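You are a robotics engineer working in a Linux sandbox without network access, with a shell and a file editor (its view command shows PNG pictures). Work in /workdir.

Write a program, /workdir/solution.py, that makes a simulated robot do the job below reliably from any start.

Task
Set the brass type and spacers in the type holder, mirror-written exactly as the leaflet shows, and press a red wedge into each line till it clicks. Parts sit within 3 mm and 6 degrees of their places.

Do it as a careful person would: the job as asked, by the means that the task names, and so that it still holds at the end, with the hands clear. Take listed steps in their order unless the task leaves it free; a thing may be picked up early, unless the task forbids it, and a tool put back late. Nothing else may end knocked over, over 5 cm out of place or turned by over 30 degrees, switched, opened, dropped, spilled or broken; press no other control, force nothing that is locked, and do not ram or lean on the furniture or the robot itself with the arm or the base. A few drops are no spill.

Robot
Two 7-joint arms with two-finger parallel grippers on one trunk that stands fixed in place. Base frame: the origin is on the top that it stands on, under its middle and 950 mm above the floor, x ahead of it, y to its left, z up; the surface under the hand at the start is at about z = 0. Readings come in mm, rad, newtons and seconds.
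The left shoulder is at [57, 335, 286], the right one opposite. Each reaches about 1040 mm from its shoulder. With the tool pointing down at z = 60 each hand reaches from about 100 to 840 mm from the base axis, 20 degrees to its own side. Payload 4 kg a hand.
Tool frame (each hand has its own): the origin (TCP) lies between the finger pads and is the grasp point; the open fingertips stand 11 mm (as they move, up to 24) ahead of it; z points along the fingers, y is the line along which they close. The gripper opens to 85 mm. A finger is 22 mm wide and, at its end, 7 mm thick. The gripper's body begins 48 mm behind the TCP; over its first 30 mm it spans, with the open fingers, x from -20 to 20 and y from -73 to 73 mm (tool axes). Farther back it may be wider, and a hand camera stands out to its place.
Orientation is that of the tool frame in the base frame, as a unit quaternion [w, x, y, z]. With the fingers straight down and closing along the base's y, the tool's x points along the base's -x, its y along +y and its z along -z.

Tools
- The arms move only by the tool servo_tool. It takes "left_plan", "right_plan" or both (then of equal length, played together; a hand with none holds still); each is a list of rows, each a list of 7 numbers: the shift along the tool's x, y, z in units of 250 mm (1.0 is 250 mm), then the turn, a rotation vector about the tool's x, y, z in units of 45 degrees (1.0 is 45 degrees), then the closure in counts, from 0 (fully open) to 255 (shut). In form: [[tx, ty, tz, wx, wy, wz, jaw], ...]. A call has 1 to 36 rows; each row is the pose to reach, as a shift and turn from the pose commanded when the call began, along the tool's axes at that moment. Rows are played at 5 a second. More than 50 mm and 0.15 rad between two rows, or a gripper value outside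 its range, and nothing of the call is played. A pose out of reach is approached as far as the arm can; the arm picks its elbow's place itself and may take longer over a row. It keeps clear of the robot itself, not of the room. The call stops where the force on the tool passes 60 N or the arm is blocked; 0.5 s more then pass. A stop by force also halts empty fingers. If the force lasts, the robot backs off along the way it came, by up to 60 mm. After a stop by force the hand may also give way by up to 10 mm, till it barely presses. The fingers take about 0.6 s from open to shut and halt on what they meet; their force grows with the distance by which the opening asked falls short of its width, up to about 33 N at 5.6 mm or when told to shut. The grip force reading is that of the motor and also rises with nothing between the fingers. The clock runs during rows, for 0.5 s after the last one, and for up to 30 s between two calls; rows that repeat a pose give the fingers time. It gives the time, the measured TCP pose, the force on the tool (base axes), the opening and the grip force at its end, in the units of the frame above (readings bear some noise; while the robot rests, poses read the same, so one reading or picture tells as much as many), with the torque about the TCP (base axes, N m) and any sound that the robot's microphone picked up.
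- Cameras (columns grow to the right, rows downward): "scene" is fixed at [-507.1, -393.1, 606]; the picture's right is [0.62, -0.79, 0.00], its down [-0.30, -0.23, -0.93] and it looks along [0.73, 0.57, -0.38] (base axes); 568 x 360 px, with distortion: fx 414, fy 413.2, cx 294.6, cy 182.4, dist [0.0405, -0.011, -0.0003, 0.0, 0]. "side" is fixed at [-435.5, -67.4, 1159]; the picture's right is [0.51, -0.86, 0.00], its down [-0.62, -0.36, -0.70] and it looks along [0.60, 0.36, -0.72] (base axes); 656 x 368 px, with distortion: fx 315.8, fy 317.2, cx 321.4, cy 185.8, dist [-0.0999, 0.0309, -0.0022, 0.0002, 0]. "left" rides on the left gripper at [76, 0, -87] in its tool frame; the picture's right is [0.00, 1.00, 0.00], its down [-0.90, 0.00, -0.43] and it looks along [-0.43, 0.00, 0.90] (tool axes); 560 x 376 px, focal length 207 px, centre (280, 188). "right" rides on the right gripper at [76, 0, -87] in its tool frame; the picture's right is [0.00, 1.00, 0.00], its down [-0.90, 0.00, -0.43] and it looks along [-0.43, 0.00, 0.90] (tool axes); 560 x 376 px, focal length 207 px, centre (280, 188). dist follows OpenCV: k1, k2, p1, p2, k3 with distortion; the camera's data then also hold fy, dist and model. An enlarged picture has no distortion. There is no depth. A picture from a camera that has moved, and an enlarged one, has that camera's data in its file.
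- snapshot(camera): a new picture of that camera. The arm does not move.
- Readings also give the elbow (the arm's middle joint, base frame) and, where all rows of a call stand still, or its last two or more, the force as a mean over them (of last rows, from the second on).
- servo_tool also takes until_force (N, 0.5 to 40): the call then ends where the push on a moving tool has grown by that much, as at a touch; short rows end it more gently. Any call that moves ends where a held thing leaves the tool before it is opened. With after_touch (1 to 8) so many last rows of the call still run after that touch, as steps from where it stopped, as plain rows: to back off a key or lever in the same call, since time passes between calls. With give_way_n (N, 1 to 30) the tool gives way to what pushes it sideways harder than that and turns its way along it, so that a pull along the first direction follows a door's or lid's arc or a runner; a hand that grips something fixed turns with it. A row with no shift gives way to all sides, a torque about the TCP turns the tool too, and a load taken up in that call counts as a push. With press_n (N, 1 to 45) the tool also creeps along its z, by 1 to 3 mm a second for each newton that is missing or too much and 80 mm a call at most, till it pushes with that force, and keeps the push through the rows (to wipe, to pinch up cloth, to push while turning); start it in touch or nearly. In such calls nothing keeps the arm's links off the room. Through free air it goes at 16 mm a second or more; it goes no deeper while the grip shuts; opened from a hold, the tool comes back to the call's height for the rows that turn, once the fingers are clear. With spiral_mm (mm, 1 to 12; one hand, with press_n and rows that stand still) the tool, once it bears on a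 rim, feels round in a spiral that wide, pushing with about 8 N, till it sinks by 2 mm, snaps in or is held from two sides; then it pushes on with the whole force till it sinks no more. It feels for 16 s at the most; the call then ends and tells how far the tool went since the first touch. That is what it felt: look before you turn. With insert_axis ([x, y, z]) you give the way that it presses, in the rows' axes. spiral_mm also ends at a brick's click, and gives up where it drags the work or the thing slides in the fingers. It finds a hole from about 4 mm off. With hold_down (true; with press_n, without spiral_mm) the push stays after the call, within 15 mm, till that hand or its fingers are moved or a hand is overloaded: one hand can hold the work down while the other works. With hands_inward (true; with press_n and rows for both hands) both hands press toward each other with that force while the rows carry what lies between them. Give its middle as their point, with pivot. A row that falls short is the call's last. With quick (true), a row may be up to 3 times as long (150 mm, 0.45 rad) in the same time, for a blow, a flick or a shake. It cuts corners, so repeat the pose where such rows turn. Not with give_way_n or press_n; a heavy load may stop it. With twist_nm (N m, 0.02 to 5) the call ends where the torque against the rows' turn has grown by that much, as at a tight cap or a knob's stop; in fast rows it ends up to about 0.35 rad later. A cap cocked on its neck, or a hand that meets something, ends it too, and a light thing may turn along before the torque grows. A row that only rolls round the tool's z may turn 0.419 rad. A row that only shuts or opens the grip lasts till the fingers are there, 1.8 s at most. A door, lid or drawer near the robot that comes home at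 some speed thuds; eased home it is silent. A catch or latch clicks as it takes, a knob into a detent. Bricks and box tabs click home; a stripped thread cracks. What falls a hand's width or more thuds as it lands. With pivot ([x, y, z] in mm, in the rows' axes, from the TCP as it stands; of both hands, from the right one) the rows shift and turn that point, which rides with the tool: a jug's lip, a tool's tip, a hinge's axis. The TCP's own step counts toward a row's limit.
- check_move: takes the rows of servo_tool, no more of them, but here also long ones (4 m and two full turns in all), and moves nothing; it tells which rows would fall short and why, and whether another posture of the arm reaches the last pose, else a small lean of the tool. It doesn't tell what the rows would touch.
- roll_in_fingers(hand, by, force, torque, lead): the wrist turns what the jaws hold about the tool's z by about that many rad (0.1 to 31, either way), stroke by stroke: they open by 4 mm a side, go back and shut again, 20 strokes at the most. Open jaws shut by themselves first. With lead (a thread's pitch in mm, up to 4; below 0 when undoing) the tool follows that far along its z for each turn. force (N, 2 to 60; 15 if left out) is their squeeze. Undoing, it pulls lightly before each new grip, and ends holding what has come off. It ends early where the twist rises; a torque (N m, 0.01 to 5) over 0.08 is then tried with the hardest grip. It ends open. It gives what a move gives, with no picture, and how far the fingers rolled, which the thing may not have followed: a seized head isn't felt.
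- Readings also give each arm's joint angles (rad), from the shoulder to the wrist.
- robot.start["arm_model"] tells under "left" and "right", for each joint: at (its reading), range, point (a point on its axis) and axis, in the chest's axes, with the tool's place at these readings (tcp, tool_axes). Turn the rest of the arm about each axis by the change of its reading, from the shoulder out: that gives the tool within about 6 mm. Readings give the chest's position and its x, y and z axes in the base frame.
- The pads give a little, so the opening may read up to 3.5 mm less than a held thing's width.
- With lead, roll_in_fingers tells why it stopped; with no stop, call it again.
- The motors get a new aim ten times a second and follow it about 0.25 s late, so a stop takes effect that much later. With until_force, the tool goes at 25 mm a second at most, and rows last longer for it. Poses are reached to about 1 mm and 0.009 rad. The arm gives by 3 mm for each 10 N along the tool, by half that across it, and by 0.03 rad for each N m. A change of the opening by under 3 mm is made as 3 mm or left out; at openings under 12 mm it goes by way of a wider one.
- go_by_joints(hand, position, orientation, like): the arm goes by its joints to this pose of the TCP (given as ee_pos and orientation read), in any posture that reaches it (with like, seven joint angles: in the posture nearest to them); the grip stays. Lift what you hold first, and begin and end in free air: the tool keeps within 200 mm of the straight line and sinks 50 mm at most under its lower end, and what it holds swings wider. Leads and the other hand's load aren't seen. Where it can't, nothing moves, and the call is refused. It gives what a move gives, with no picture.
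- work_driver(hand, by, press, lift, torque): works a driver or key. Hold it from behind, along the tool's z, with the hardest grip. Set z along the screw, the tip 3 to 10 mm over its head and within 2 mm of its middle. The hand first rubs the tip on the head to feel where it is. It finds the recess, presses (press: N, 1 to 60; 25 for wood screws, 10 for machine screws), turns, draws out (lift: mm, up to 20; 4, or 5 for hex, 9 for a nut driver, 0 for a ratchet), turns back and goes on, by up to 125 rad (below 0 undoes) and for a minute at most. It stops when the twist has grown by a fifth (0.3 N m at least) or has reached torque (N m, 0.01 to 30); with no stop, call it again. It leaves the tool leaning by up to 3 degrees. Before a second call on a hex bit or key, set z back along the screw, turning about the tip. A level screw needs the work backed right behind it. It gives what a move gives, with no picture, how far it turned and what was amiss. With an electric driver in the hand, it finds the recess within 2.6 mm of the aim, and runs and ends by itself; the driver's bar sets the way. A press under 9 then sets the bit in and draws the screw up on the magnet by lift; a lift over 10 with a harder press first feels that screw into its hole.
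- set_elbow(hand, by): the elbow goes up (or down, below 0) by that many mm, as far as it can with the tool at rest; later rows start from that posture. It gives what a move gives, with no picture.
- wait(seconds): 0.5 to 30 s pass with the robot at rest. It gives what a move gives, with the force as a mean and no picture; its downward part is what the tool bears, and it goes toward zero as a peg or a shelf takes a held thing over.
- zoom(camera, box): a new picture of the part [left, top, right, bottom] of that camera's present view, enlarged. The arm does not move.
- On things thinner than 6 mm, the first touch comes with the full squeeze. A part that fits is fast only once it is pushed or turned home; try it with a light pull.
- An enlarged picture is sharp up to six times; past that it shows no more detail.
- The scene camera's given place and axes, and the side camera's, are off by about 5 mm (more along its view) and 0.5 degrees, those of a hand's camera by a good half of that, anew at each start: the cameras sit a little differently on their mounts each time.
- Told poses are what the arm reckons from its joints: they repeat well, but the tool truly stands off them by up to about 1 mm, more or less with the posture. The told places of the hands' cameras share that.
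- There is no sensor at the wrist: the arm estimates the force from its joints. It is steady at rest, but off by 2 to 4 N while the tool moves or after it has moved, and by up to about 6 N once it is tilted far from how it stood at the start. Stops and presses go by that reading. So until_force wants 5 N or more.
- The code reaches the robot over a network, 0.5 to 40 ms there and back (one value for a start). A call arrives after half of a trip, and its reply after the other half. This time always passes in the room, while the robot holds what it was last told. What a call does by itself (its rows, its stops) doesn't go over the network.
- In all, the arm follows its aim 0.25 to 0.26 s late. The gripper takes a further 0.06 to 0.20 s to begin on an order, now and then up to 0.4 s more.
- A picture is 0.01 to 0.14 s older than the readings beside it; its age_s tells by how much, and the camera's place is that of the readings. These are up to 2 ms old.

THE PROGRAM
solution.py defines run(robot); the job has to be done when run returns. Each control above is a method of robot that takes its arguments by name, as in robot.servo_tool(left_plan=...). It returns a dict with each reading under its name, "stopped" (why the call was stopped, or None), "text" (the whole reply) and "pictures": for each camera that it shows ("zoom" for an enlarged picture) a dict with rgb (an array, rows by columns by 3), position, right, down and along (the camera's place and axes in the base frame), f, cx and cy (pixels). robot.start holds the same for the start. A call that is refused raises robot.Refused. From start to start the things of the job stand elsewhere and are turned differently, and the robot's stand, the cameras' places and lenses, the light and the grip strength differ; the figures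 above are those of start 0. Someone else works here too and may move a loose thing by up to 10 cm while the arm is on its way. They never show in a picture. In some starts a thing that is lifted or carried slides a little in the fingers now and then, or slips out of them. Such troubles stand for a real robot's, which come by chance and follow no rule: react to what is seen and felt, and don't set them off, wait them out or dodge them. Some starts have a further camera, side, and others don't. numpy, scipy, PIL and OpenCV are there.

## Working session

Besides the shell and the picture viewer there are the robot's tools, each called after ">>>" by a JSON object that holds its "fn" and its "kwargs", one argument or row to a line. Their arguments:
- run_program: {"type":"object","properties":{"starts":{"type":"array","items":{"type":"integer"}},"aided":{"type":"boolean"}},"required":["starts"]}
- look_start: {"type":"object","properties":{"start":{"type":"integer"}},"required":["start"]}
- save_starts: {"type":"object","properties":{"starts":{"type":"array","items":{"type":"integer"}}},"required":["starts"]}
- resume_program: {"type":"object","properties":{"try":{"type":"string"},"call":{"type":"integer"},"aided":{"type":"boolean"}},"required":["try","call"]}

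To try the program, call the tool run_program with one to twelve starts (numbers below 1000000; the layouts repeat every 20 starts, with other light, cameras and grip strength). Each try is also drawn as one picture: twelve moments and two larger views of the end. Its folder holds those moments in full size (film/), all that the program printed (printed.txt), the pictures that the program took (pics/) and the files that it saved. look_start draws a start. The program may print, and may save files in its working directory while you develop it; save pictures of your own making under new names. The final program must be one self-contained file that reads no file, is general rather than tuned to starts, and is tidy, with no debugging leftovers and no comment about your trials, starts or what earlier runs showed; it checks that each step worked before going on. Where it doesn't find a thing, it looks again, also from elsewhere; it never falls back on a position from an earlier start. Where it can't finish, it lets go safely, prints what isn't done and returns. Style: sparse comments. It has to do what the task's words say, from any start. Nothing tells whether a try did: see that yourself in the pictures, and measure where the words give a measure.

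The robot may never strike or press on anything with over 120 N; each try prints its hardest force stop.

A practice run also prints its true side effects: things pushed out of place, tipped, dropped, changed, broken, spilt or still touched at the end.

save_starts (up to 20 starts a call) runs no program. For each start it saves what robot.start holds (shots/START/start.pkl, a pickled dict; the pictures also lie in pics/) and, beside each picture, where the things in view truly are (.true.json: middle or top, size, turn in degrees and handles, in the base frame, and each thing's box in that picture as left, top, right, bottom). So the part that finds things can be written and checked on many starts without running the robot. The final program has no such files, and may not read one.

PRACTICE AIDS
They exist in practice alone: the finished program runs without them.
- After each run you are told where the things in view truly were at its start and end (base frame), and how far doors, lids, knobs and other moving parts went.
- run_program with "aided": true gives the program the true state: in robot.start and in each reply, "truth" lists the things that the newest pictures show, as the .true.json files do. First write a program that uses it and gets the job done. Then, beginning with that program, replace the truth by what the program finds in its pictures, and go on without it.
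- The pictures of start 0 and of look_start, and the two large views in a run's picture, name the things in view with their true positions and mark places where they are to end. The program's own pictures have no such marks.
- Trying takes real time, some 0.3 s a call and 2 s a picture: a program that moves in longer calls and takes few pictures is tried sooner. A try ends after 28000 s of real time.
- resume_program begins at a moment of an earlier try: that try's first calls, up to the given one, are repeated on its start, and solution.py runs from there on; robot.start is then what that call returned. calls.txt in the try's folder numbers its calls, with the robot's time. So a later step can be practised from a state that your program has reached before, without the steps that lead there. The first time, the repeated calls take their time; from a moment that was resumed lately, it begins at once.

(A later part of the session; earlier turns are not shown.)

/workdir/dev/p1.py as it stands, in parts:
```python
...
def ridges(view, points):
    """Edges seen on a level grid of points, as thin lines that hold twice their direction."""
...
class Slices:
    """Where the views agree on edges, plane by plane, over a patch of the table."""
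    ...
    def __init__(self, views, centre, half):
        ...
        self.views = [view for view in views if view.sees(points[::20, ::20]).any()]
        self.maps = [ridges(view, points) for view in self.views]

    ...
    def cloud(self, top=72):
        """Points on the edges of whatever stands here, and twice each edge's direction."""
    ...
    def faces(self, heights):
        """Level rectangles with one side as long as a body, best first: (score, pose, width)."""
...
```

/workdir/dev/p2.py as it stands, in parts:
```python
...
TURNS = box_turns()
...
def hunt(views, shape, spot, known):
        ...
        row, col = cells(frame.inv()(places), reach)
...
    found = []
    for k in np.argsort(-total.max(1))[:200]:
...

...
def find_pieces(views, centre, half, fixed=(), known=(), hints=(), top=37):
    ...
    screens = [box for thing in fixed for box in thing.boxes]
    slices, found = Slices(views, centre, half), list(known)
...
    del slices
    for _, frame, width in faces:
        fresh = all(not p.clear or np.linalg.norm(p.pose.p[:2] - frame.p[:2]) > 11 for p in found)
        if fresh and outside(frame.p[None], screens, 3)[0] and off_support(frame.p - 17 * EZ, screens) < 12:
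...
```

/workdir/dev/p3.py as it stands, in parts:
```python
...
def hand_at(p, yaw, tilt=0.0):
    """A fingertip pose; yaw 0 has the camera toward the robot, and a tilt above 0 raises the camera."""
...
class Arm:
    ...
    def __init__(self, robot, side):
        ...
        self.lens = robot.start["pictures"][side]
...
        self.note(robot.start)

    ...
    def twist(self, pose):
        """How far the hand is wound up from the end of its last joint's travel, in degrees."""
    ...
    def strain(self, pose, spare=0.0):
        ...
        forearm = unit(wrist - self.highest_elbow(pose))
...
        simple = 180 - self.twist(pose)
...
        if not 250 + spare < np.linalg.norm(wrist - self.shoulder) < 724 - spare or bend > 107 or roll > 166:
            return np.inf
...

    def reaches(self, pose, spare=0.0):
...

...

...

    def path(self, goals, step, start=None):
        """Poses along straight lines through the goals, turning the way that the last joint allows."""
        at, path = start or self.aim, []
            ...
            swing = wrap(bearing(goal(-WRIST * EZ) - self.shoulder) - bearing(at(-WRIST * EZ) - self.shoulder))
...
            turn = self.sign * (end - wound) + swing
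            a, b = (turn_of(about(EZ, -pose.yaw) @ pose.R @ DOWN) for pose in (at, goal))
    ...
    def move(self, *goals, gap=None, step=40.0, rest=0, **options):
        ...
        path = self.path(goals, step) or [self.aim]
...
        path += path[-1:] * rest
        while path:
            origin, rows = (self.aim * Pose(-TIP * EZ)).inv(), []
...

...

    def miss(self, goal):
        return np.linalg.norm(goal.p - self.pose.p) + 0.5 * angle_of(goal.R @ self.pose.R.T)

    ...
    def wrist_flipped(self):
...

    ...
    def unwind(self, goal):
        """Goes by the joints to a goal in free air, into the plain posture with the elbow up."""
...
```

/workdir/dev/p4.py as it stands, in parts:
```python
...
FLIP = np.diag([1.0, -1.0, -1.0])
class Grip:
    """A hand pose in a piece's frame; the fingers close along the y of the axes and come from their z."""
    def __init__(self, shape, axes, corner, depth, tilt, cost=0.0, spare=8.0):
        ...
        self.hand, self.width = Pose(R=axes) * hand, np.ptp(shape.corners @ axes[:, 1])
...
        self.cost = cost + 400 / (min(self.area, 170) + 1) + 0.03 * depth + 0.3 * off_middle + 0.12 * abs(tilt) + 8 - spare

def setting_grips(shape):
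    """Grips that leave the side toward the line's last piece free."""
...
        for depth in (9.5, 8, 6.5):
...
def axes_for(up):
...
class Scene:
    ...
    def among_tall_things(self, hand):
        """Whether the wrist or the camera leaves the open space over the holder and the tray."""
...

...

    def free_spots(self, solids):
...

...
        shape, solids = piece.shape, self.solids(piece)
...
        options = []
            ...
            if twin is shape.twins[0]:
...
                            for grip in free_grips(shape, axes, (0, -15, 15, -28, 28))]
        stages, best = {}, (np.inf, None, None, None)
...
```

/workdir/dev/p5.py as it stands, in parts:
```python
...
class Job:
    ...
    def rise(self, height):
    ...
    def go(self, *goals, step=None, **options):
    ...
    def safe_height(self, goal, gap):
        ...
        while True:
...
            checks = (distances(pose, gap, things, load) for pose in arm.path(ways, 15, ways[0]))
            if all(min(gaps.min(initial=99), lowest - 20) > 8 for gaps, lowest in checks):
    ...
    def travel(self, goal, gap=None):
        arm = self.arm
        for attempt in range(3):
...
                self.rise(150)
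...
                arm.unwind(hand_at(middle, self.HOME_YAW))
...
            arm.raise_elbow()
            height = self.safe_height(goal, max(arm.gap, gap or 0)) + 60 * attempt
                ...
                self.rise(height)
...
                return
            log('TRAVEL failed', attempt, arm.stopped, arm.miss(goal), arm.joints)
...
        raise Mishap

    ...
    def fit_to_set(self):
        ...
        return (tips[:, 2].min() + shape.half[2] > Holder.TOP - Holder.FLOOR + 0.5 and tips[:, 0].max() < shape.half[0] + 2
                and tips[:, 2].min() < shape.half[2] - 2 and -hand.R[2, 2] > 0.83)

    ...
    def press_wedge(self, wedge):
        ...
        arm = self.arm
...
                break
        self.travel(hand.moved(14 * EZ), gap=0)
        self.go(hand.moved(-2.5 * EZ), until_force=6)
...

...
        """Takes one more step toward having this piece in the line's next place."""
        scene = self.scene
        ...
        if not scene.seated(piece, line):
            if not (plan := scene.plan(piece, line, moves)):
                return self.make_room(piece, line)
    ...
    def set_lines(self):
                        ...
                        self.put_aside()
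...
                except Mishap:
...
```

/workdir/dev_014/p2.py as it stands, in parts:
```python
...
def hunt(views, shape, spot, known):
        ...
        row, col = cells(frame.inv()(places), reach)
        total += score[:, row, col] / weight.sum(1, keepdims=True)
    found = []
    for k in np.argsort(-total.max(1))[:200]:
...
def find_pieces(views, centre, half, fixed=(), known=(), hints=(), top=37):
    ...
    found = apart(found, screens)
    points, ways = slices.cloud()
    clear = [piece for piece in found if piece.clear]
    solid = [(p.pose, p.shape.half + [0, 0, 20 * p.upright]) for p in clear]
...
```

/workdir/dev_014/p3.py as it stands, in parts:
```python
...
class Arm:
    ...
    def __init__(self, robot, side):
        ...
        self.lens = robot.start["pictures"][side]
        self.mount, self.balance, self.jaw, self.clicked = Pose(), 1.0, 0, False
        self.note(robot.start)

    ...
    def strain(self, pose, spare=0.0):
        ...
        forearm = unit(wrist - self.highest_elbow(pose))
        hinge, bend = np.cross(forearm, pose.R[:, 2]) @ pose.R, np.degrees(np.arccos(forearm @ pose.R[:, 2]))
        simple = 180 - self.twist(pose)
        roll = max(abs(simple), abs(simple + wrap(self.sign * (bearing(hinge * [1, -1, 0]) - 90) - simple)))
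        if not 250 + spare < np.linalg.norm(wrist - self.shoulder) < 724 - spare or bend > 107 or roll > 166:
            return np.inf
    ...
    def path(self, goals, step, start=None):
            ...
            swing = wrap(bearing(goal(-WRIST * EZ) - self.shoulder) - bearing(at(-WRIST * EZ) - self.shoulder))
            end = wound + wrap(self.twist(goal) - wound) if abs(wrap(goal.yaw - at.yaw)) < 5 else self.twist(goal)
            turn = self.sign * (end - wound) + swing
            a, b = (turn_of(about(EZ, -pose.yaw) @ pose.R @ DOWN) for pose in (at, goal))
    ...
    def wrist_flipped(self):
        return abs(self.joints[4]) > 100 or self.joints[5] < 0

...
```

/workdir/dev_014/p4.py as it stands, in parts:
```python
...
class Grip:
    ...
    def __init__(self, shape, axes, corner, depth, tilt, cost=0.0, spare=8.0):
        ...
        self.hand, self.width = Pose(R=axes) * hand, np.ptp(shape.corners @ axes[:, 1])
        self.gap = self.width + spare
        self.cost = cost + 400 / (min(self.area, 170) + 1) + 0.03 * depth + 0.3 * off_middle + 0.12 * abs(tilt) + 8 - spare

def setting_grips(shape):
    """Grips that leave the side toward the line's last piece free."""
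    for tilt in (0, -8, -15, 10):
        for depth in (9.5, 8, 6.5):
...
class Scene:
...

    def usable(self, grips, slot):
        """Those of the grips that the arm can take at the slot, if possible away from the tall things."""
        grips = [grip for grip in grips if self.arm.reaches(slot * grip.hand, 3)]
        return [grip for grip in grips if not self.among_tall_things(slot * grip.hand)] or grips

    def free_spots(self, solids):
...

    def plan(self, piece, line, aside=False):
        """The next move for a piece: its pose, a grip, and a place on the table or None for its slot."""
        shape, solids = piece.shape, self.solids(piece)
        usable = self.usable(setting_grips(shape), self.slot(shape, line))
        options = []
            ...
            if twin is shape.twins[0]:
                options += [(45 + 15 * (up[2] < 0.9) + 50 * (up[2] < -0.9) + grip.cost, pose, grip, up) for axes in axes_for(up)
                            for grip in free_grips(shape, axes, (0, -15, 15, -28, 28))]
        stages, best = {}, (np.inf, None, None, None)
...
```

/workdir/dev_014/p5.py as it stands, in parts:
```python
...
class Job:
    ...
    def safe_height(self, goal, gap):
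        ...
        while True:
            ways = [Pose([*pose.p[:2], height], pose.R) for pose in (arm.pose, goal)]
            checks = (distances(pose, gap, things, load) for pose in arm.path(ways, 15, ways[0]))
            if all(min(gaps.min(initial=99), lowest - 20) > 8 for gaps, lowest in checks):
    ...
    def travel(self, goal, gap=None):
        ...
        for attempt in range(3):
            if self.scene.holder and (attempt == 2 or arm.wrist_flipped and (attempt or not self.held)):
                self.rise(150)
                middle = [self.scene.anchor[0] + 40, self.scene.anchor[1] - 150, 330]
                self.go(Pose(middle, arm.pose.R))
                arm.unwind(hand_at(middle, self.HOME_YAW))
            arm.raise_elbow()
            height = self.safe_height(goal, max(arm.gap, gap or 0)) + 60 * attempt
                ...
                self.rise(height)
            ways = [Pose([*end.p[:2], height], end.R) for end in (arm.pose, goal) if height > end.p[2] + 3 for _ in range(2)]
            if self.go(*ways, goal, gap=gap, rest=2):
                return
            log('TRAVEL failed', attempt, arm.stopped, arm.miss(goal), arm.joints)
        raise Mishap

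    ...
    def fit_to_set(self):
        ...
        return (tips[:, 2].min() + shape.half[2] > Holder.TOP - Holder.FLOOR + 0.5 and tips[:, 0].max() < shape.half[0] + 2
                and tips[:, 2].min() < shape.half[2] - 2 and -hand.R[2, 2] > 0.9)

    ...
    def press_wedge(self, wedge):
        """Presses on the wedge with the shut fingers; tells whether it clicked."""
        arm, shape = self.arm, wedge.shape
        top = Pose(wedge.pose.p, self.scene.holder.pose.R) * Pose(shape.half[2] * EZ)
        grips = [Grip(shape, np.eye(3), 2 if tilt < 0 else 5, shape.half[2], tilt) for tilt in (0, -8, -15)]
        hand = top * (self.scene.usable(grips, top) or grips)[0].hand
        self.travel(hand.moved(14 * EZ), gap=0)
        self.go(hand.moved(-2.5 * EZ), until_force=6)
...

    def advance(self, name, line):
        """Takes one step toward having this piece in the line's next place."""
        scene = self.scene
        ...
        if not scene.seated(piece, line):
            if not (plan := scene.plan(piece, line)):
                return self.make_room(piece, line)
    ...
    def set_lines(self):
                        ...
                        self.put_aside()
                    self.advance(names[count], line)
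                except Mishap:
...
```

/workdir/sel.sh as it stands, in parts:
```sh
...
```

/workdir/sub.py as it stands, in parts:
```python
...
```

```bash
cd /workdir && cp -r dev dev_014 && python - <<'E'
from sub import sub
# --- arm
sub('p3','''        hinge, bend = np.cross(forearm, pose.R[:, 2]) @ pose.R, np.degrees(np.arccos(forearm @ pose.R[:, 2]))
        simple = 180 - self.twist(pose)
        roll = max(abs(simple), abs(simple + wrap(self.sign * (bearing(hinge * [1, -1, 0]) - 90) - simple)))
''','''        hinge = unit(np.cross(forearm, pose.R[:, 2]))
        bend, swivel = np.degrees(np.arccos(np.clip([forearm @ pose.R[:, 2], hinge @ unit(np.cross(EZ, forearm))], -1, 1)))
        simple = 180 - self.twist(pose)
        roll = max(abs(simple), abs(simple + wrap(self.sign * (bearing(hinge @ pose.R * [1, -1, 0]) - 90) - simple)))
''')
sub('p3','''+ 0.5 * max(0, 22 - bend)
''','''+ 0.5 * max(0, 22 - bend) + 0.3 * max(0, swivel - 80)
''')
sub('p3','''    def path(self, goals, step, start=None):
''','''    def pointing_down(self, pose, p):
        """The upright pose at p in which the last joint is wound as far as in this pose."""
        return hand_at(p, bearing(p - self.shoulder) + self.sign * self.twist(pose))

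    def route(self, goal, height):
        """Corners of a level way to above the goal; a leaning hand is righted before it turns, lest the wrist flip."""
        a, b = (Pose([*pose.p[:2], height], pose.R) for pose in (self.pose, goal))
        if abs(self.twist(a) - self.twist(b)) < 25 or max(a.R[2, 2], b.R[2, 2]) < -0.95:
            return [a, b]
        return [a, self.pointing_down(a, 0.75 * a.p + 0.25 * b.p), self.pointing_down(b, 0.25 * a.p + 0.75 * b.p), b]

    def path(self, goals, step, start=None):
''')
sub('p3','''            end = wound + wrap(self.twist(goal) - wound) if abs(wrap(goal.yaw - at.yaw)) < 5 else self.twist(goal)
''','''            shortest = wrap(self.twist(goal) - wound)
            end = wound + shortest if abs(shortest) < 25 or self.wrist_flipped else self.twist(goal)
''')
sub('p3','''        path += path[-1:] * rest
''','''        self.trail = [self.aim, *path]
        path += path[-1:] * rest
''')
sub('p3','''    def miss(self, goal):
''','''    def way_back(self):
        """The poses of the last move, from where it got to back to where it began."""
        return self.trail[np.argmin([self.miss(pose) for pose in self.trail])::-1]

    def miss(self, goal):
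''')
sub('p3','return abs(self.joints[4]) > 100 or self.joints[5] < 0','return abs(self.joints[4]) > 90 and self.joints[5] < 0')
sub('p3','''self.jaw, self.clicked = Pose(), 1.0, 0, False
''','''self.jaw, self.clicked, self.trail = Pose(), 1.0, 0, False, []
''')
# --- travel
sub('p5','''            ways = [Pose([*pose.p[:2], height], pose.R) for pose in (arm.pose, goal)]
            checks''','''            ways = arm.route(goal, height)
            checks''')
sub('p5','''            if self.scene.holder and (attempt == 2 or arm.wrist_flipped and (attempt or not self.held)):
                self.rise(150)
                middle = [self.scene.anchor[0] + 40, self.scene.anchor[1] - 150, 330]
                self.go(Pose(middle, arm.pose.R))
                arm.unwind(hand_at(middle, self.HOME_YAW))
''','''            if self.scene.holder and (attempt == 2 or arm.wrist_flipped):
                self.rise(150)
                middle = np.r_[self.scene.anchor + [40, -150], 330]
                self.go(arm.pointing_down(arm.pose, middle))
                arm.unwind(hand_at(middle, self.HOME_YAW))
                log('UNWIND', arm.joints)
''')
sub('p5','''            ways = [Pose([*end.p[:2], height], end.R) for end in (arm.pose, goal) if height > end.p[2] + 3 for _ in range(2)]
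            if self.go(*ways, goal, gap=gap, rest=2):
                return
            log('TRAVEL failed', attempt, arm.stopped, arm.miss(goal), arm.joints)
''','''            first, *between, last = arm.route(goal, height)
            rising, sinking = (2 * (height > end.p[2] + 3) for end in (arm.pose, goal))
            if self.go(*[first] * rising, *between, *[last] * sinking, goal, gap=gap, rest=2):
                return
            log('TRAVEL failed', attempt, arm.stopped, arm.miss(goal), arm.joints)
            self.go(*arm.way_back())
''')
# --- grips
sub('p4','''        self.gap = self.width + spare
''','''        self.gap, self.tilt = self.width + spare, tilt
''')
sub('p4','for tilt in (0, -8, -15, 10):','for tilt in (0, -8, -15, 10, -22, -29):')
sub('p4','''    def usable(self, grips, slot):
        """Those of the grips that the arm can take at the slot, if possible away from the tall things."""
        grips = [grip for grip in grips if self.arm.reaches(slot * grip.hand, 3)]
        return [grip for grip in grips if not self.among_tall_things(slot * grip.hand)] or grips
''','''    def usable(self, shape, line):
        """The grips that the arm can take at the slot; if possible away from the tall things, and not steep."""
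        slot = self.slot(shape, line)
        ranks = {grip: (self.among_tall_things(slot * grip.hand), max(15, abs(grip.tilt)))
                 for grip in setting_grips(shape) if self.arm.reaches(slot * grip.hand, 3)}
        return [grip for grip, rank in ranks.items() if rank == min(ranks.values())]
''')
sub('p4','usable = self.usable(setting_grips(shape), self.slot(shape, line))','usable = self.usable(shape, line)')
sub('p4','''                options += [(45 + 15 * (up[2] < 0.9) + 50 * (up[2] < -0.9) + grip.cost, pose, grip, up) for axes in axes_for(up)
                            for grip in''','''                detour = 45 + 15 * (up[2] < 0.9) + 50 * (up[2] < -0.9) + 15 * moves
                options += [(detour + grip.cost, pose, grip, up) for axes in axes_for(up)
                            for grip in''')
sub('p4','''    def plan(self, piece, line, aside=False):
        """The next move for a piece: its pose, a grip, and a place on the table or None for its slot."""''','''    def plan(self, piece, line, moves=0, aside=False):
        """The next move for a piece, after so many: its pose, a grip, and a place on the table or None for its slot."""''')
sub('p5','-hand.R[2, 2] > 0.9)','-hand.R[2, 2] > 0.83)')
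sub('p5','''        top = Pose(wedge.pose.p, self.scene.holder.pose.R) * Pose(shape.half[2] * EZ)
        grips = [Grip(shape, np.eye(3), 2 if tilt < 0 else 5, shape.half[2], tilt) for tilt in (0, -8, -15)]
        hand = top * (self.scene.usable(grips, top) or grips)[0].hand
''','''        top = wedge.pose.p + wedge.shape.half[2] * EZ
        for lean in (0, 3, 6, 9, 12):
            away_from_shoulder = about(np.cross(EZ, top - arm.shoulder), lean)
            hand = Pose(top, away_from_shoulder @ self.scene.holder.pose.R) * Pose(-6 * EX, FLIP)
            if arm.reaches(hand, 3):
                break
''')
sub('p5','''        arm, shape = self.arm, wedge.shape
''','''        arm = self.arm
''')
sub('p5','def advance(self, name, line):\n        """Takes one step toward','def advance(self, name, line, moves):\n        """Takes one more step toward')
sub('p5','scene.plan(piece, line)):','scene.plan(piece, line, moves)):')
sub('p5','self.advance(names[count], line)','self.advance(names[count], line, steps[line, count] - 1)')
# --- memory
sub('p2','''    slices, found = Slices(views, centre, half), list(known)
    for _, frame, width in slices.faces(np.arange(7.5, top, 1.5)):
''','''    slices, found = Slices(views, centre, half), list(known)
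    faces, (points, ways) = slices.faces(np.arange(7.5, top, 1.5)), slices.cloud()
    del slices
    for _, frame, width in faces:
''')
sub('p2','''    points, ways = slices.cloud()
    clear''','''    clear''')
sub('p2','''        total += score[:, row, col] / weight.sum(1, keepdims=True)
''','''        for part in np.array_split(np.arange(len(TURNS)), 10):
            total[part] += score[part][:, row, col] / weight[part].sum(1, keepdims=True)
''')
sub('p1','''        self.maps = [ridges(view, points) for view in self.views]''','''        self.maps = [ridges(view, points) for view in self.views]''')
E
sed -i 's/^P,W=S.cloud().*/del S/' t17.py; python t17.py; ./sel.sh 014_start55 625 665 "channel|still|found|====="; ./sel.sh 014_start56 400 445 "channel|still|====="
```

```text
start 91.07421875
views 202.57421875 20
slices 454.953125 11.72014570236206
faces 454.953125 25.223623991012573 248
all 483.98046875 89.91142010688782 22
[632 3740]   examined wedge sc 41 m 0.61 at [473.4 206.6  10.6] up [ 0. -0.  1.] lean 0 low -0.0 yaw -90 True
[632 3740] plan wedge 4.04 ('[-5.75  0.    1.15] [180.   0.   0.]', 111, 29.0) None
[634 3748] hover wedge sc 72 m 0.80 at [473.4 206.8  10.6] up [ 0. -0.  1.] lean 0 low -0.0 yaw -90 shift [-0.02  0.17 -0.  ] 0.22
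[637 3754] closed 20.80 21.00 0.00 [-0.06  0.15 -0.32] [0.5 0.2 4.2]
[640 3770] hold 0.66 0.54 [-0.27  0.08 -1.46] [ 0.  -0.2  0. ] across 0.54 gap 20.80
[643 3785] lowered [-0.19 -0.2  -6.68] [-1.3 -0.1  0.7]
[646 3794] hold 0.65 0.50 [1.74 0.14 3.24] [-0.   6.3  0. ] across 0.24 gap 20.80
[646 3795] MISHAP File "solution.py", line 1552, in line_up
[648 3805] hold 0.59 0.59 [0.04 0.13 0.82] [-0.  -0.5  0. ] across 0.34 gap 20.80
[651 3814] put [ 0.6  -0.03  3.68] [-1.  -0.7  3.4]
[662 3844]   examined wedge sc 60 m 0.77 at [474.2 205.   10.2] up [ 0. -0.  1.] lean 0 low -0.4 yaw -90 True
[662 3844] plan wedge 4.04 ('[-5.75  0.    1.15] [180.   0.   0.]', 111, 29.0) None
[664 3858] hover wedge sc 70 m 0.78 at [474.1 205.3  10.2] up [ 0. -0.  1.] lean 0 low -0.4 yaw -90 shift [-0.09  0.28 -0.  ] 0.05

[412 2390]   examined wedge sc 70 m 0.85 at [475.4 155.2  10.3] up [0. 0. 1.] lean 0 low -0.4 yaw -90 True
[412 2390] plan wedge 4.04 ('[-5.75  0.    1.15] [180.   0.   0.]', 111, 29.0) None
[414 2402] hover wedge sc -18 m 0.18 at [475.7 154.9  10.3] up [0. 0. 1.] lean 0 low -0.4 yaw -92 shift [ 0.26 -0.27  0.  ] -1.78
[414 2402] MISHAP File "solution.py", line 1456, in pick
[436 2497]   found wedge sc 60 m 0.69 at [426.1 195.2  10.9] up [-0.  0.  1.] lean 2 low -0.0 yaw -87
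[444 2577]   examined wedge sc 74 m 0.73 at [425.7 195.1  10.6] up [0. 0. 1.] lean 0 low -0.1 yaw -87 True
[444 2577] plan wedge 4.04 ('[-5.75  0.    1.15] [180.   0.   0.]', 111, 29.0) None
```

```bash
cd /workdir && cat mk.sh && ./mk.sh dbg && wc -l solution.py dev/*.py && python -c "import solution"
```

```text
#!/bin/bash
cd /workdir; cat dev/p0.py dev/p1.py dev/p2.py dev/p3.py dev/p4.py dev/p5.py $(for f in "$@"; do echo dev/$f.py; done) > solution.py; python -m py_compile solution.py; wc -l solution.py
1776 solution.py
  1776 solution.py
    54 dev/dbg.py
    35 dev/e1.py
    20 dev/e2.py
    29 dev/e3.py
    14 dev/e4.py
     9 dev/e5.py
    12 dev/e6.py
    21 dev/e7.py
    82 dev/old_p4.py
   124 dev/p0.py
   328 dev/p1.py
   249 dev/p2.py
   280 dev/p3.py
   187 dev/p4.py
   554 dev/p5.py
   109 dev/v0.py
    70 dev/xlib.py
  3953 total
```

```bash
cd /workdir && cat dev/p0.py dev/p3.py dev/dbg.py
```

```text
"""Sets two lines of brass type in the type holder and locks each with a red wedge."""
from collections import Counter
from contextlib import suppress

import cv2
import numpy as np
from scipy.spatial import ConvexHull, cKDTree
from scipy.spatial.transform import Rotation

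# The leaflet's lines, from the holder's plain end toward its red strip.
LINES = (("U", "R", "B", "A", "N", "I", "S", "M", "O", "wedge"),
         ("wide", "T", "O", "M", "O", "thin", "2", "wide", "wedge"))
SPARES = ("E", "L")
STOCK = Counter(LINES[0] + LINES[1] + SPARES)

# Width in mm, and the mirrored outline in tenths of a mm with the black on its left.
LETTERS = {
    "U": (16.25, "-67,77 -67,-27 -63,-44 -53,-61 -35,-72 -12,-78 12,-78 35,-72 53,-61 63,-44 67,-27 67,77 36,77 "
                 "35,-26 28,-41 20,-49 8,-53 -8,-53 -20,-49 -28,-41 -35,-26 -36,77"),
    "R": (17.2, "-16,77 -35,73 -49,65 -57,55 -63,41 -63,21 -58,8 -46,-5 -29,-13 -70,-77 -35,-77 0,-18 39,-18 39,-77 "
                "71,-77 71,77 / 39,52 39,7 -10,7 -23,12 -30,23 -30,38 -22,48 -10,52"),
    "B": (16.6, "-11,77 -30,74 -47,67 -57,53 -59,35 -55,19 -41,4 -60,-8 -67,-24 -68,-43 -61,-58 -45,-71 -20,-77 "
                "68,-77 68,77 / 36,-9 36,-52 -10,-52 -26,-50 -35,-38 -36,-23 -29,-14 -17,-9 / "
                "36,53 36,15 -6,15 -20,20 -26,30 -27,42 -19,50 -7,53"),
    "A": (17.8, "-19,77 -75,-77 -44,-77 -30,-38 30,-38 44,-77 75,-77 19,77 / 0,53 21,-12 -21,-12"),
    "N": (15.05, "-66,77 -66,-77 -29,-77 37,36 37,-77 66,-77 66,77 29,77 -37,-36 -37,77"),
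    "I": (8.8, "-16,77 -16,-77 16,-77 16,77"),
    "S": (15.5, "-16,79 -41,74 -55,62 -63,41 -32,36 -23,50 -13,55 7,56 21,51 29,41 26,27 16,20 -34,9 -50,2 -59,-6 "
                "-66,-19 -68,-30 -66,-44 -60,-58 -46,-71 -19,-79 19,-79 46,-70 61,-55 66,-37 37,-32 31,-45 21,-52 "
                "7,-55 -11,-55 -25,-52 -35,-42 -34,-26 -21,-16 27,-5 47,5 56,16 59,28 59,44 55,57 42,71 18,79"),
    "M": (19.2, "-78,77 -78,-77 -50,-77 -50,44 -11,-77 11,-77 50,44 50,-77 78,-77 78,77 36,77 0,-34 -36,77"),
    "O": (18.45, "-15,79 -39,72 -60,56 -73,35 -78,10 -78,-10 -73,-35 -60,-56 -39,-72 -15,-79 15,-79 39,-72 60,-56 "
                 "73,-35 78,-10 78,10 73,35 60,56 39,72 15,79 / 10,53 25,48 36,37 43,22 46,0 43,-22 36,-37 25,-48 "
                 "10,-53 -10,-53 -25,-48 -36,-37 -43,-22 -46,0 -43,22 -36,37 -25,48 -10,53"),
    "T": (14.2, "-65,77 -65,52 -16,52 -16,-77 16,-77 16,52 65,52 65,77"),
    "2": (13.0, "-9,79 -32,73 -44,63 -50,49 -52,36 -50,19 -37,-1 7,-38 16,-53 -54,-53 -54,-78 53,-78 53,-56 45,-41 "
                "27,-20 -9,11 -17,22 -20,34 -18,46 -9,53 5,54 16,47 22,33 52,34 45,57 34,70 16,77"),
    "E": (13.6, "-58,77 -58,52 31,52 31,13 -51,13 -51,-11 31,-11 31,-52 -62,-52 -62,-77 62,-77 62,77"),
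    "L": (12.5, "26,77 26,-52 -58,-52 -58,-77 58,-77 58,77"),
}
BODY, RELIEF, TRAY_FLOOR = 21.0, 1.9, 9.0

EX, EY, EZ = np.eye(3)
QUARTER_TURNS = np.round(Rotation.create_group("O").as_matrix())


def unit(v):
    v = np.asarray(v, float)
    return v / (np.linalg.norm(v, axis=-1, keepdims=True) + 1e-12)


def spin(vector):
    return Rotation.from_rotvec(vector).as_matrix()


def about(axis, degrees):
    return spin(unit(axis) * np.radians(degrees))


def turn_of(R):
    return Rotation.from_matrix(R).as_rotvec()


def squared(R):
    """The same box's axes, renamed so that z points up most."""
    return max(R @ QUARTER_TURNS, key=lambda Q: Q[2, 2])


def angle_of(R):
    return np.degrees(np.linalg.norm(turn_of(R)))


def wrap(degrees):
    return (degrees + 180) % 360 - 180


def bearing(v):
    return np.degrees(np.arctan2(v[1], v[0]))


def grid(xs, ys, z=0.0):
    x, y = np.meshgrid(xs, ys)
    return np.dstack([x, y, np.full(x.shape, float(z))])


class Pose:
    def __init__(self, p=(0, 0, 0), R=np.eye(3)):
        self.p, self.R = np.array(p, float), np.array(R, float)

    def __call__(self, points):
        return np.asarray(points, float) @ self.R.T + self.p

    def __mul__(self, other):
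        return Pose(self(other.p), self.R @ other.R)

    def inv(self):
        return Pose(-self.R.T @ self.p, self.R.T)

    def moved(self, shift, turn=(0, 0, 0)):
        return Pose(self.p + shift, spin(turn) @ self.R)

    @property
    def yaw(self):
        return bearing(self.R[:, 1]) - 90


def strokes(segments, spacing, inset=0.0):
    """Points along (start, end) segments, their directions and the length that each stands for."""
    points, along, lengths = [], [], []
    for a, b in np.asarray(segments, float):
        length = np.linalg.norm(b - a) - 2 * inset
        n = max(1, round(length / spacing))
        points.append(a + (inset + (np.arange(n)[:, None] + 0.5) / n * length) * unit(b - a))
        along += [unit(b - a)] * n
        lengths += [length / n] * n
    return np.vstack(points), np.array(along), np.array(lengths)


def loop(corners):
    return list(zip(corners, np.roll(corners, -1, 0)))


def rectangle(x0, x1, y0, y1, z):
    return np.array([(x0, y0, z), (x1, y0, z), (x1, y1, z), (x0, y1, z)], float)


class Holder:
    """The holder and the pieces set in it, about its base's middle: x toward the plain end, y toward the first line."""

    name, colour, glyph, half = "holder", None, None, np.array([92.5, 44, 12.5])
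    TOP, FLOOR, END, LANES, LANE = 25.0, 17.5, 80.5, (24.0, -24.0), 10.8

    def __init__(self):
        self.lines = [], []
        self.channels = [rectangle(-self.END, self.END, y - self.LANE, y + self.LANE, self.TOP) for y in self.LANES]
        self.strip = rectangle(-89.6, -82.75, -38, 38, self.TOP)
        self.corners = np.vstack([rectangle(-92.5, 92.5, -44, 44, z) for z in (0, self.TOP)])
        rims = strokes([e for corners in self.channels for e in loop(corners)], 2.0, 1.0)
        paint = strokes(loop(self.strip), 2.0, 1.0)
        self.marks = (*(np.concatenate(pair) for pair in zip(rims, paint)), np.vstack([np.cross(EZ, rims[1]), 0 * paint[1]]))
        walls = [(0, 0, 92.5, 13.2), (0, 39.4, 92.5, 4.6), (0, -39.4, 92.5, 4.6), (86.5, 0, 6, 44), (-86.5, 0, 6, 44)]
        self.frame = [(Pose([x, y, self.TOP / 2]), np.array([a, b, self.TOP / 2])) for x, y, a, b in walls]
        self.frame.append((Pose([0, 0, self.FLOOR / 2]), np.array([92.5, 44, self.FLOOR / 2])))

    @property
    def pieces(self):
        return [*self.lines[0], *self.lines[1]]

    @property
    def boxes(self):
        return self.frame + [piece.box for piece in self.pieces]

    @property
    def skin(self):
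        top = grid(np.linspace(-92, 92, 47), np.linspace(-43, 43, 23), self.TOP).reshape(-1, 3)
        return np.vstack([top] + [piece.pose(piece.shape.skin) for piece in self.pieces])

    def filled_to(self, line):
        return min((piece.pose.p[0] - piece.shape.half[0] for piece in self.lines[line]), default=99)

    def outline(self, eye):
        points, bare = self.marks[0], np.ones(len(self.marks[0]), bool)
        for line, y in enumerate(self.LANES):
            end = self.filled_to(line) - 4
            bare &= (np.abs(points[:, 1] - y) > 12) | (points[:, 0] < max(end, -82))
        parts = [[part[bare] for part in self.marks]]
        for piece in self.pieces:
            points, along, lengths, dark = piece.shape.outline(eye - piece.pose.p)
            top = points[:, 2] > piece.shape.half[2] - 0.1
            parts.append([points[top] + piece.pose.p, along[top], 0.25 * lengths[top], dark[top]])
        return [np.concatenate(part) for part in zip(*parts)]

    def slot(self, shape, line):
        """Where the line's next piece goes."""
        start = min(self.END, self.filled_to(line))
        x = (start - self.END) / 2 if shape.name == "wedge" else start - shape.half[0]
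        return Pose([x, self.LANES[line], self.FLOOR + shape.half[2]])

    def slack(self, line):
        """By how much the line could be pushed together."""
        return max(0.0, self.END - sum(2 * piece.shape.half[0] for piece in self.lines[line]) - self.filled_to(line))

    def add(self, shape, line, x):
        """Notes a piece as set at x, and those before it as pushed along by it."""
        pieces = self.lines[line]
        pieces.append(Piece(shape, Pose([x, self.LANES[line], self.FLOOR + shape.half[2] - 1.4 * (shape.name == "wedge")])))
        pieces[-1].sure = True
        widths = np.array([2 * piece.shape.half[0] for piece in pieces])
        packed = self.END - np.cumsum(widths) + widths / 2
        gaps = np.clip(packed - [piece.pose.p[0] for piece in pieces], 0, None)
        for piece, x in zip(pieces, packed - np.minimum.accumulate(gaps[::-1])[::-1]):
            piece.pose.p[0] = x


def spot_holder(holder, view, centre, half, yaws=range(0, 360, 4)):
    """The holder's rough pose and likeness, from a top view of it with the pieces set so far."""
    step = 2.0
    drawing = np.full((97, 97, 3), 130, np.float32)
    paints = [(c, (30, 30, 30)) for c in holder.channels] + [(holder.strip, (150, 25, 25))]
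    for piece in holder.pieces:
        paints.append((piece.corners[:4], {"brass": (125, 95, 45), "grey": (140, 140, 140), "red": (150, 25, 25)}[piece.shape.colour]))
    for corners, colour in paints:
        cv2.fillPoly(drawing, [np.int32(16 * (corners[:, :2] / step + 48))], colour, shift=4)
    mask = cv2.fillPoly(np.zeros((97, 97), np.float32), [np.int32(holder.corners[:4, :2] / step + 48)], 1)
    xs, ys = (np.arange(c - h - 96, c + h + 97, step) for c, h in zip(centre, half))
    points = grid(xs, ys, holder.TOP)
    mix = np.float32([[0.3, 0.5, 0.2], [1.5, -1.5, 0]])
    photo = cv2.transform(np.where(view.sees(points)[..., None], view.sample(view.rgb, points), np.float32(100)), mix)
    drawing = cv2.GaussianBlur(cv2.transform(drawing, mix), (0, 0), 0.8)
    best = (-1.0, None)
    for yaw in yaws:
        turn = cv2.getRotationMatrix2D((48, 48), -yaw, 1)
        pattern, where = cv2.warpAffine(drawing, turn, (97, 97)), np.round(cv2.warpAffine(mask, turn, (97, 97)))
        likeness = np.nan_to_num(cv2.matchTemplate(photo, pattern, cv2.TM_CCOEFF_NORMED, mask=where), posinf=0, neginf=0)
        row, col = np.unravel_index(np.where(likeness <= 1, likeness, 0).argmax(), likeness.shape)
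        if likeness[row, col] > best[0]:
            best = likeness[row, col], Pose([xs[col + 48], ys[row + 48], 0], about(EZ, yaw))
    return best


def calibrate(views, holder):
    """Finds how the camera truly sits on the hand, and the holder's pose, from views all round it."""
    spots = [spot_holder(holder.shape, view, holder.pose.p[:2], (20, 20), [holder.pose.yaw])[1].p for view in views]
    A = np.vstack([np.c_[np.eye(2), -view.told.R[:2, :2]] for view in views])
    rough = np.linalg.lstsq(A, np.concatenate([spot[:2] for spot in spots]), rcond=None)[0]
    holder.pose, mount = Pose([*rough[:2], 0], about(EZ, holder.pose.yaw)), Pose([*rough[2:], 0])
    stiffness = np.array([4, 4, 6, 0.008, 0.008, 0.008, 1e3, 1e3, 0.1, 0.002, 0.002, 1e3]) ** -2.0
    for reach in (4, 4, 3, 2, 1.2, 0.8, 0.6, 0.6):
        state = np.r_[mount.p, turn_of(mount.R), holder.pose.p * EZ, np.cross(EZ, holder.pose.R[:, 2])]
        A, b = np.diag(stiffness), -stiffness * state
        for view in views:
            view.pose = view.told * mount
            points, normal, offset, clarity, lengths = holder.evidence(view, reach, ())
            weight = lengths * clarity ** 2 / (1 + (2 * offset / reach) ** 2)
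            J = np.c_[-normal @ view.pose.R, -np.cross(points - view.pose.p, normal) @ view.pose.R,
                      normal, np.cross(points - holder.pose.p, normal)]
            A, b = A + J.T @ (J * weight[:, None]), b + J.T @ (weight * offset)
        step = np.linalg.solve(A, b).reshape(4, 3)
        mount, holder.pose = mount * Pose(step[0], spin(step[1])), holder.pose.moved(step[2], step[3])
    for view in views:
        view.pose = view.told * mount
    holder.judge(views)
    return mount


# ---------------------------------------------------------------- moving

DOWN = np.diag([-1.0, 1.0, -1.0])
TIP, WRIST, UPPER_ARM, FOREARM = 24.0, 333.5, 420.8, 314.3
CAMERA = Pose([76, 0, -87 - TIP], np.array([[0, 1, 0], [-0.902, 0, -0.432], [-0.432, 0, 0.902]]).T)


def hand_at(p, yaw, tilt=0.0):
    """A fingertip pose; yaw 0 has the camera toward the robot, and a tilt above 0 raises the camera."""
    return Pose(p, about(EZ, yaw) @ DOWN @ about(EY, tilt))


def hand_boxes(gap):
    """The fingers, their links, the gripper's body, the wrist and the camera about the fingertips' middle."""
    parts = [(0, side * (gap + inner + outer) / 2, x, (outer - inner) / 2, low, high) for side in (-1, 1)
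             for x, inner, outer, low, high in ((11, 0, 8, 0, 24), (11, 0, 15, 24, 40), (14, 4, 34, 40, 58), (20, -4, 48, 58, 72))]
    parts += [(0, 0, 22, 70, 72, 102), (0, 0, 48, 48, 102, 380), (50, 0, 50, 50, 98, 160)]
    return [(Pose([x, y, -(low + high) / 2]), np.array([wide, deep, (high - low) / 2])) for x, y, wide, deep, low, high in parts]


class Arm:
    """One arm; its poses are those of the point between the fingertips."""

    def __init__(self, robot, side):
        self.robot, self.side = robot, side
        self.sign = 1 if side == "left" else -1
        self.shoulder = np.array([57.0, 335 * self.sign, 286])
        self.lens = robot.start["pictures"][side]
        self.mount, self.balance, self.jaw, self.clicked, self.trail = Pose(), 1.0, 0, False, []
        self.note(robot.start)

    def note(self, reply, aim=None):
        """Takes in the readings, and keeps track of the pose commanded, from which rows count."""
        w, x, y, z = reply[self.side + "_orientation"]
        self.pose = Pose(reply[self.side + "_ee_pos"], Rotation.from_quat([x, y, z, w]).as_matrix()) * Pose(TIP * EZ)
        if aim is None or reply["stopped"] or self.miss(aim) > 3:
            aim = self.pose
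        self.aim = aim.moved(0.15 * (self.pose.p - aim.p), 0.15 * turn_of(self.pose.R @ aim.R.T))
        self.gap, self.joints = reply[self.side + "_grip_width"], np.degrees(reply[self.side + "_joint angles"])
        self.elbow, self.stopped = reply[self.side + "_elbow"], reply.get("stopped")
        self.listen(reply)
        self.force = np.array(reply[self.side + "_ft_force"])

    def listen(self, reply):
        sounds = [line for line in reply.get("text", "").splitlines() if line.startswith("heard")]
        self.clicked |= any("snap" in sound or "click" in sound for sound in sounds)

    def twist(self, pose):
        """How far the hand is wound up from the end of its last joint's travel, in degrees."""
        return self.sign * (pose.yaw - bearing(pose(-WRIST * EZ) - self.shoulder)) % 360

    def highest_elbow(self, pose):
        arm = pose(-WRIST * EZ) - self.shoulder
        span, way = np.linalg.norm(arm), unit(arm)
        ahead = min((UPPER_ARM ** 2 - FOREARM ** 2 + span ** 2) / (2 * span), UPPER_ARM)
        return self.shoulder + ahead * way + np.sqrt(UPPER_ARM ** 2 - ahead ** 2) * unit(EZ - way[2] * way)

    def strain(self, pose, spare=0.0):
        """How awkward a pose is for the arm; endless if it is out of reach."""
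        wrist = pose(-WRIST * EZ)
        forearm = unit(wrist - self.highest_elbow(pose))
        hinge = unit(np.cross(forearm, pose.R[:, 2]))
        bend, swivel = np.degrees(np.arccos(np.clip([forearm @ pose.R[:, 2], hinge @ unit(np.cross(EZ, forearm))], -1, 1)))
        simple = 180 - self.twist(pose)
        roll = max(abs(simple), abs(simple + wrap(self.sign * (bearing(hinge @ pose.R * [1, -1, 0]) - 90) - simple)))
        if not 250 + spare < np.linalg.norm(wrist - self.shoulder) < 724 - spare or bend > 107 or roll > 166:
            return np.inf
        return 0.08 * max(0, roll - 90) + 0.2 * max(0, roll - 140) + 0.5 * max(0, 22 - bend) + 0.3 * max(0, swivel - 80)

    def reaches(self, pose, spare=0.0):
        return self.strain(pose, spare) < np.inf

    def pointing_down(self, pose, p):
        """The upright pose at p in which the last joint is wound as far as in this pose."""
        return hand_at(p, bearing(p - self.shoulder) + self.sign * self.twist(pose))

    def route(self, goal, height):
        """Corners of a level way to above the goal; a leaning hand is righted before it turns, lest the wrist flip."""
        a, b = (Pose([*pose.p[:2], height], pose.R) for pose in (self.pose, goal))
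        if abs(self.twist(a) - self.twist(b)) < 25 or max(a.R[2, 2], b.R[2, 2]) < -0.95:
            return [a, b]
        return [a, self.pointing_down(a, 0.75 * a.p + 0.25 * b.p), self.pointing_down(b, 0.25 * a.p + 0.75 * b.p), b]

    def path(self, goals, step, start=None):
        """Poses along straight lines through the goals, turning the way that the last joint allows."""
        at, path = start or self.aim, []
        wound = self.twist(at)
        wound += 360 * round((180 - self.joints[6] - wound) / 360)
        for goal in goals:
            swing = wrap(bearing(goal(-WRIST * EZ) - self.shoulder) - bearing(at(-WRIST * EZ) - self.shoulder))
            shortest = wrap(self.twist(goal) - wound)
            end = wound + shortest if abs(shortest) < 25 or self.wrist_flipped else self.twist(goal)
            turn = self.sign * (end - wound) + swing
            a, b = (turn_of(about(EZ, -pose.yaw) @ pose.R @ DOWN) for pose in (at, goal))
            angle = np.hypot(np.radians(turn), np.linalg.norm(b - a))
            n = int(max((np.linalg.norm(goal.p - at.p) + TIP * np.linalg.norm(b - a)) / step, angle / 0.135)) + 1
            path += [Pose(at.p + k * (goal.p - at.p), about(EZ, at.yaw + k * turn) @ spin(a + k * (b - a)) @ DOWN)
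                     for k in np.arange(1, n + 1) / n]
            at, wound = goal, end
        return path

    def move(self, *goals, gap=None, step=40.0, rest=0, **options):
        """Goes through the goals; tells whether it went all the way."""
        if gap is not None:
            self.jaw = float(np.clip(255 * (1 - gap / 85.2), 0, 255))
        path = self.path(goals, step) or [self.aim]
        self.trail = [self.aim, *path]
        path += path[-1:] * rest
        while path:
            origin, rows = (self.aim * Pose(-TIP * EZ)).inv(), []
            while path and len(rows) < 36:
                row = origin * path[0] * Pose(-TIP * EZ)
                if angle_of(row.R) > 170:
                    break
                rows.append([*map(float, row.p / 250), *map(float, turn_of(row.R) / (np.pi / 4)), self.jaw])
                aim = path.pop(0)
            self.note(self.robot.servo_tool(**{self.side + "_plan": rows}, **options), aim)
            if self.stopped or self.miss(aim) > 6 and "press_n" not in options:
                return False
        return True

    def way_back(self):
        """The poses of the last move, from where it got to back to where it began."""
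        return self.trail[np.argmin([self.miss(pose) for pose in self.trail])::-1]

    def miss(self, goal):
        return np.linalg.norm(goal.p - self.pose.p) + 0.5 * angle_of(goal.R @ self.pose.R.T)

    @property
    def wrist_flipped(self):
        return abs(self.joints[4]) > 90 and self.joints[5] < 0

    def raise_elbow(self):
        if self.highest_elbow(self.pose)[2] - self.elbow[2] > 45:
            with suppress(self.robot.Refused):
                self.note(self.robot.set_elbow(hand=self.side, by=200))

    def unwind(self, goal):
        """Goes by the joints to a goal in free air, into the plain posture with the elbow up."""
        tcp = goal * Pose(-TIP * EZ)
        x, y, z, w = Rotation.from_matrix(tcp.R).as_quat().tolist()
        like = np.radians([-bearing(tcp.p - self.shoulder), 10, 0, 95, 0, 75, 180 - self.twist(goal)])
        with suppress(self.robot.Refused):
            self.note(self.robot.go_by_joints(hand=self.side, position=tcp.p.tolist(), orientation=[w, x, y, z], like=like.tolist()))

    def picture(self, points):
        """An enlarged view that takes in the points."""
        size = np.array(self.lens["rgb"].shape[1::-1])
        q = (self.pose * CAMERA * self.mount).inv()(points)
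        uv = [self.lens["cx"], self.lens["cy"]] + self.lens["f"] * q[:, :2] / np.maximum(q[:, 2:], 1)
        low, high = np.clip(uv.min(0), 0, size), np.clip(uv.max(0), 0, size)
        half = max(*(high - low) / size, 1 / 6) * size / 2
        mid = np.clip((low + high) / 2, half, size - half)
        reply = self.robot.zoom(camera=self.side, box=[*map(float, mid - half), *map(float, mid + half)])
        self.listen(reply)
        view = View(reply["pictures"]["zoom"], self.mount, self.balance)
        hand = self.pose * Pose((TIP - np.interp(self.gap, [22, 45, 85], [24, 22, 11])) * -EZ)
        view.screens = [(hand * pose, half + 1) for pose, half in hand_boxes(self.gap)[:8]]
        return view


import pickle as _pickle, time as _time, traceback as _tb
np.set_printoptions(precision=2, suppress=True, linewidth=250)
_log = open('log.txt', 'a'); _t0 = _time.time(); _count = [0]
def log(*a):
    _log.write('[%d %.0f] ' % (_count[0], _time.time() - _t0) + ' '.join('%.2f' % b if isinstance(b, (float, np.floating)) else str(b) for b in a) + '\n'); _log.flush()
def keep(name, thing):
    _pickle.dump(thing, open(name + '.pkl', 'wb'))
def pack(views):
    return [v.raw for v in views]
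_view_init = View.__init__
def _init(self, picture, mount, balance=1.0):
    _view_init(self, picture, mount, balance); self.raw = dict(picture=picture, mount=(mount.p, mount.R), balance=balance, call=_count[0])
View.__init__ = _init
_picture = Arm.picture
def _pic(self, points):
    v = _picture(self, points); v.raw.update(screens=[(p.p, p.R, h) for p, h in v.screens], hand=(self.pose.p, self.pose.R), gap=self.gap)
    keep('view%04d' % _count[0], v.raw); return v
Arm.picture = _pic
class Spy:
    def __init__(self, robot):
        self._r = robot; self.start = dict(robot.start); self.Refused = robot.Refused
        if 'left' not in self.start.get('pictures', {}):
            r = robot.snapshot(camera='left'); _count[0] += 1
            self.start['pictures'] = dict(left=r['pictures']['left'], right=r['pictures']['left'])
            if 'left_ee_pos' not in self.start: self.start.update({k: v for k, v in robot.wait(seconds=0.5).items() if k != 'pictures'}); _count[0] += 1
    def __getattr__(self, name):
        def call(**kw):
            _count[0] += 1; r = getattr(self._r, name)(**kw)
            if 'left_ee_pos' in r:
                odd = [l for l in r['text'].split('\n') if not l.startswith(('left_', 'right_', 'chest', 'head pan', 'clock', 'truth', 'left joints', 'right joints')) and 'joints allow' not in l]
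                with open('moves.txt', 'a') as f: f.write(f"{_count[0]} {name} {len(kw.get('left_plan', []))} t {r['clock']} p {r['left_ee_pos']} F {r['left_ft_force']} w {r['left_grip_width']} j {r['left_joint angles']} el {r['left_elbow']} {odd or ''}\n")
                if odd and name == 'servo_tool' and not any('as much as was asked' in l for l in odd): log('TEXT', odd)
            return r
        return call

def show(p): return f'{p.name} sc {p.score:.0f} m {p.match:.2f} at {np.round(p.pose.p,1)} up {np.round(p.pose.R[2],1)} lean {p.lean:.0f} low {p.corners[:,2].min():.1f} yaw {wrap(p.pose.yaw):.0f}'
def sp(P): return f'{np.round(P.p,2)} {np.round(np.degrees(turn_of(P.R)),1)}'
def snapshot(job):
    S = job.scene; f = lambda p: (p.name, p.pose.p.copy(), p.pose.R.copy(), p.score, p.match, p.sure)
    return dict(call=_count[0], mount=(job.arm.mount.p, job.arm.mount.R), balance=job.arm.balance, jaw=job.arm.jaw, anchor=S.anchor,
         holder=(S.holder.pose.p, S.holder.pose.R), loose=[f(p) for p in S.loose], lines=[[f(p) for p in l] for l in job.forme.lines], clutter=S.clutter, tall=S.tall, give=job.pad_give)
def save_state(job, tag):
    keep('state_%s_%04d' % (tag, _count[0]), snapshot(job))
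def load_state(job, d):
    def g(t):
        p = Piece(SHAPES[t[0]], Pose(t[1], t[2])); p.score, p.match, p.sure = t[3:]; return p
    S = job.scene; _count[0] += d['call']; job.arm.mount = Pose(*d['mount']); job.arm.balance = d['balance']; job.arm.jaw = d['jaw']; S.anchor = d['anchor']
    S.holder = Piece(job.forme, Pose(*d['holder'])); S.loose = [g(t) for t in d['loose']]; job.forme.lines = tuple([g(t) for t in l] for l in d['lines']); S.clutter, S.tall = d['clutter'], d['tall']; job.pad_give = d.get('give', [])
_run = run
def run(robot):
    try: _run(Spy(robot))
    except Exception: log(_tb.format_exc()); print('CRASH')
```

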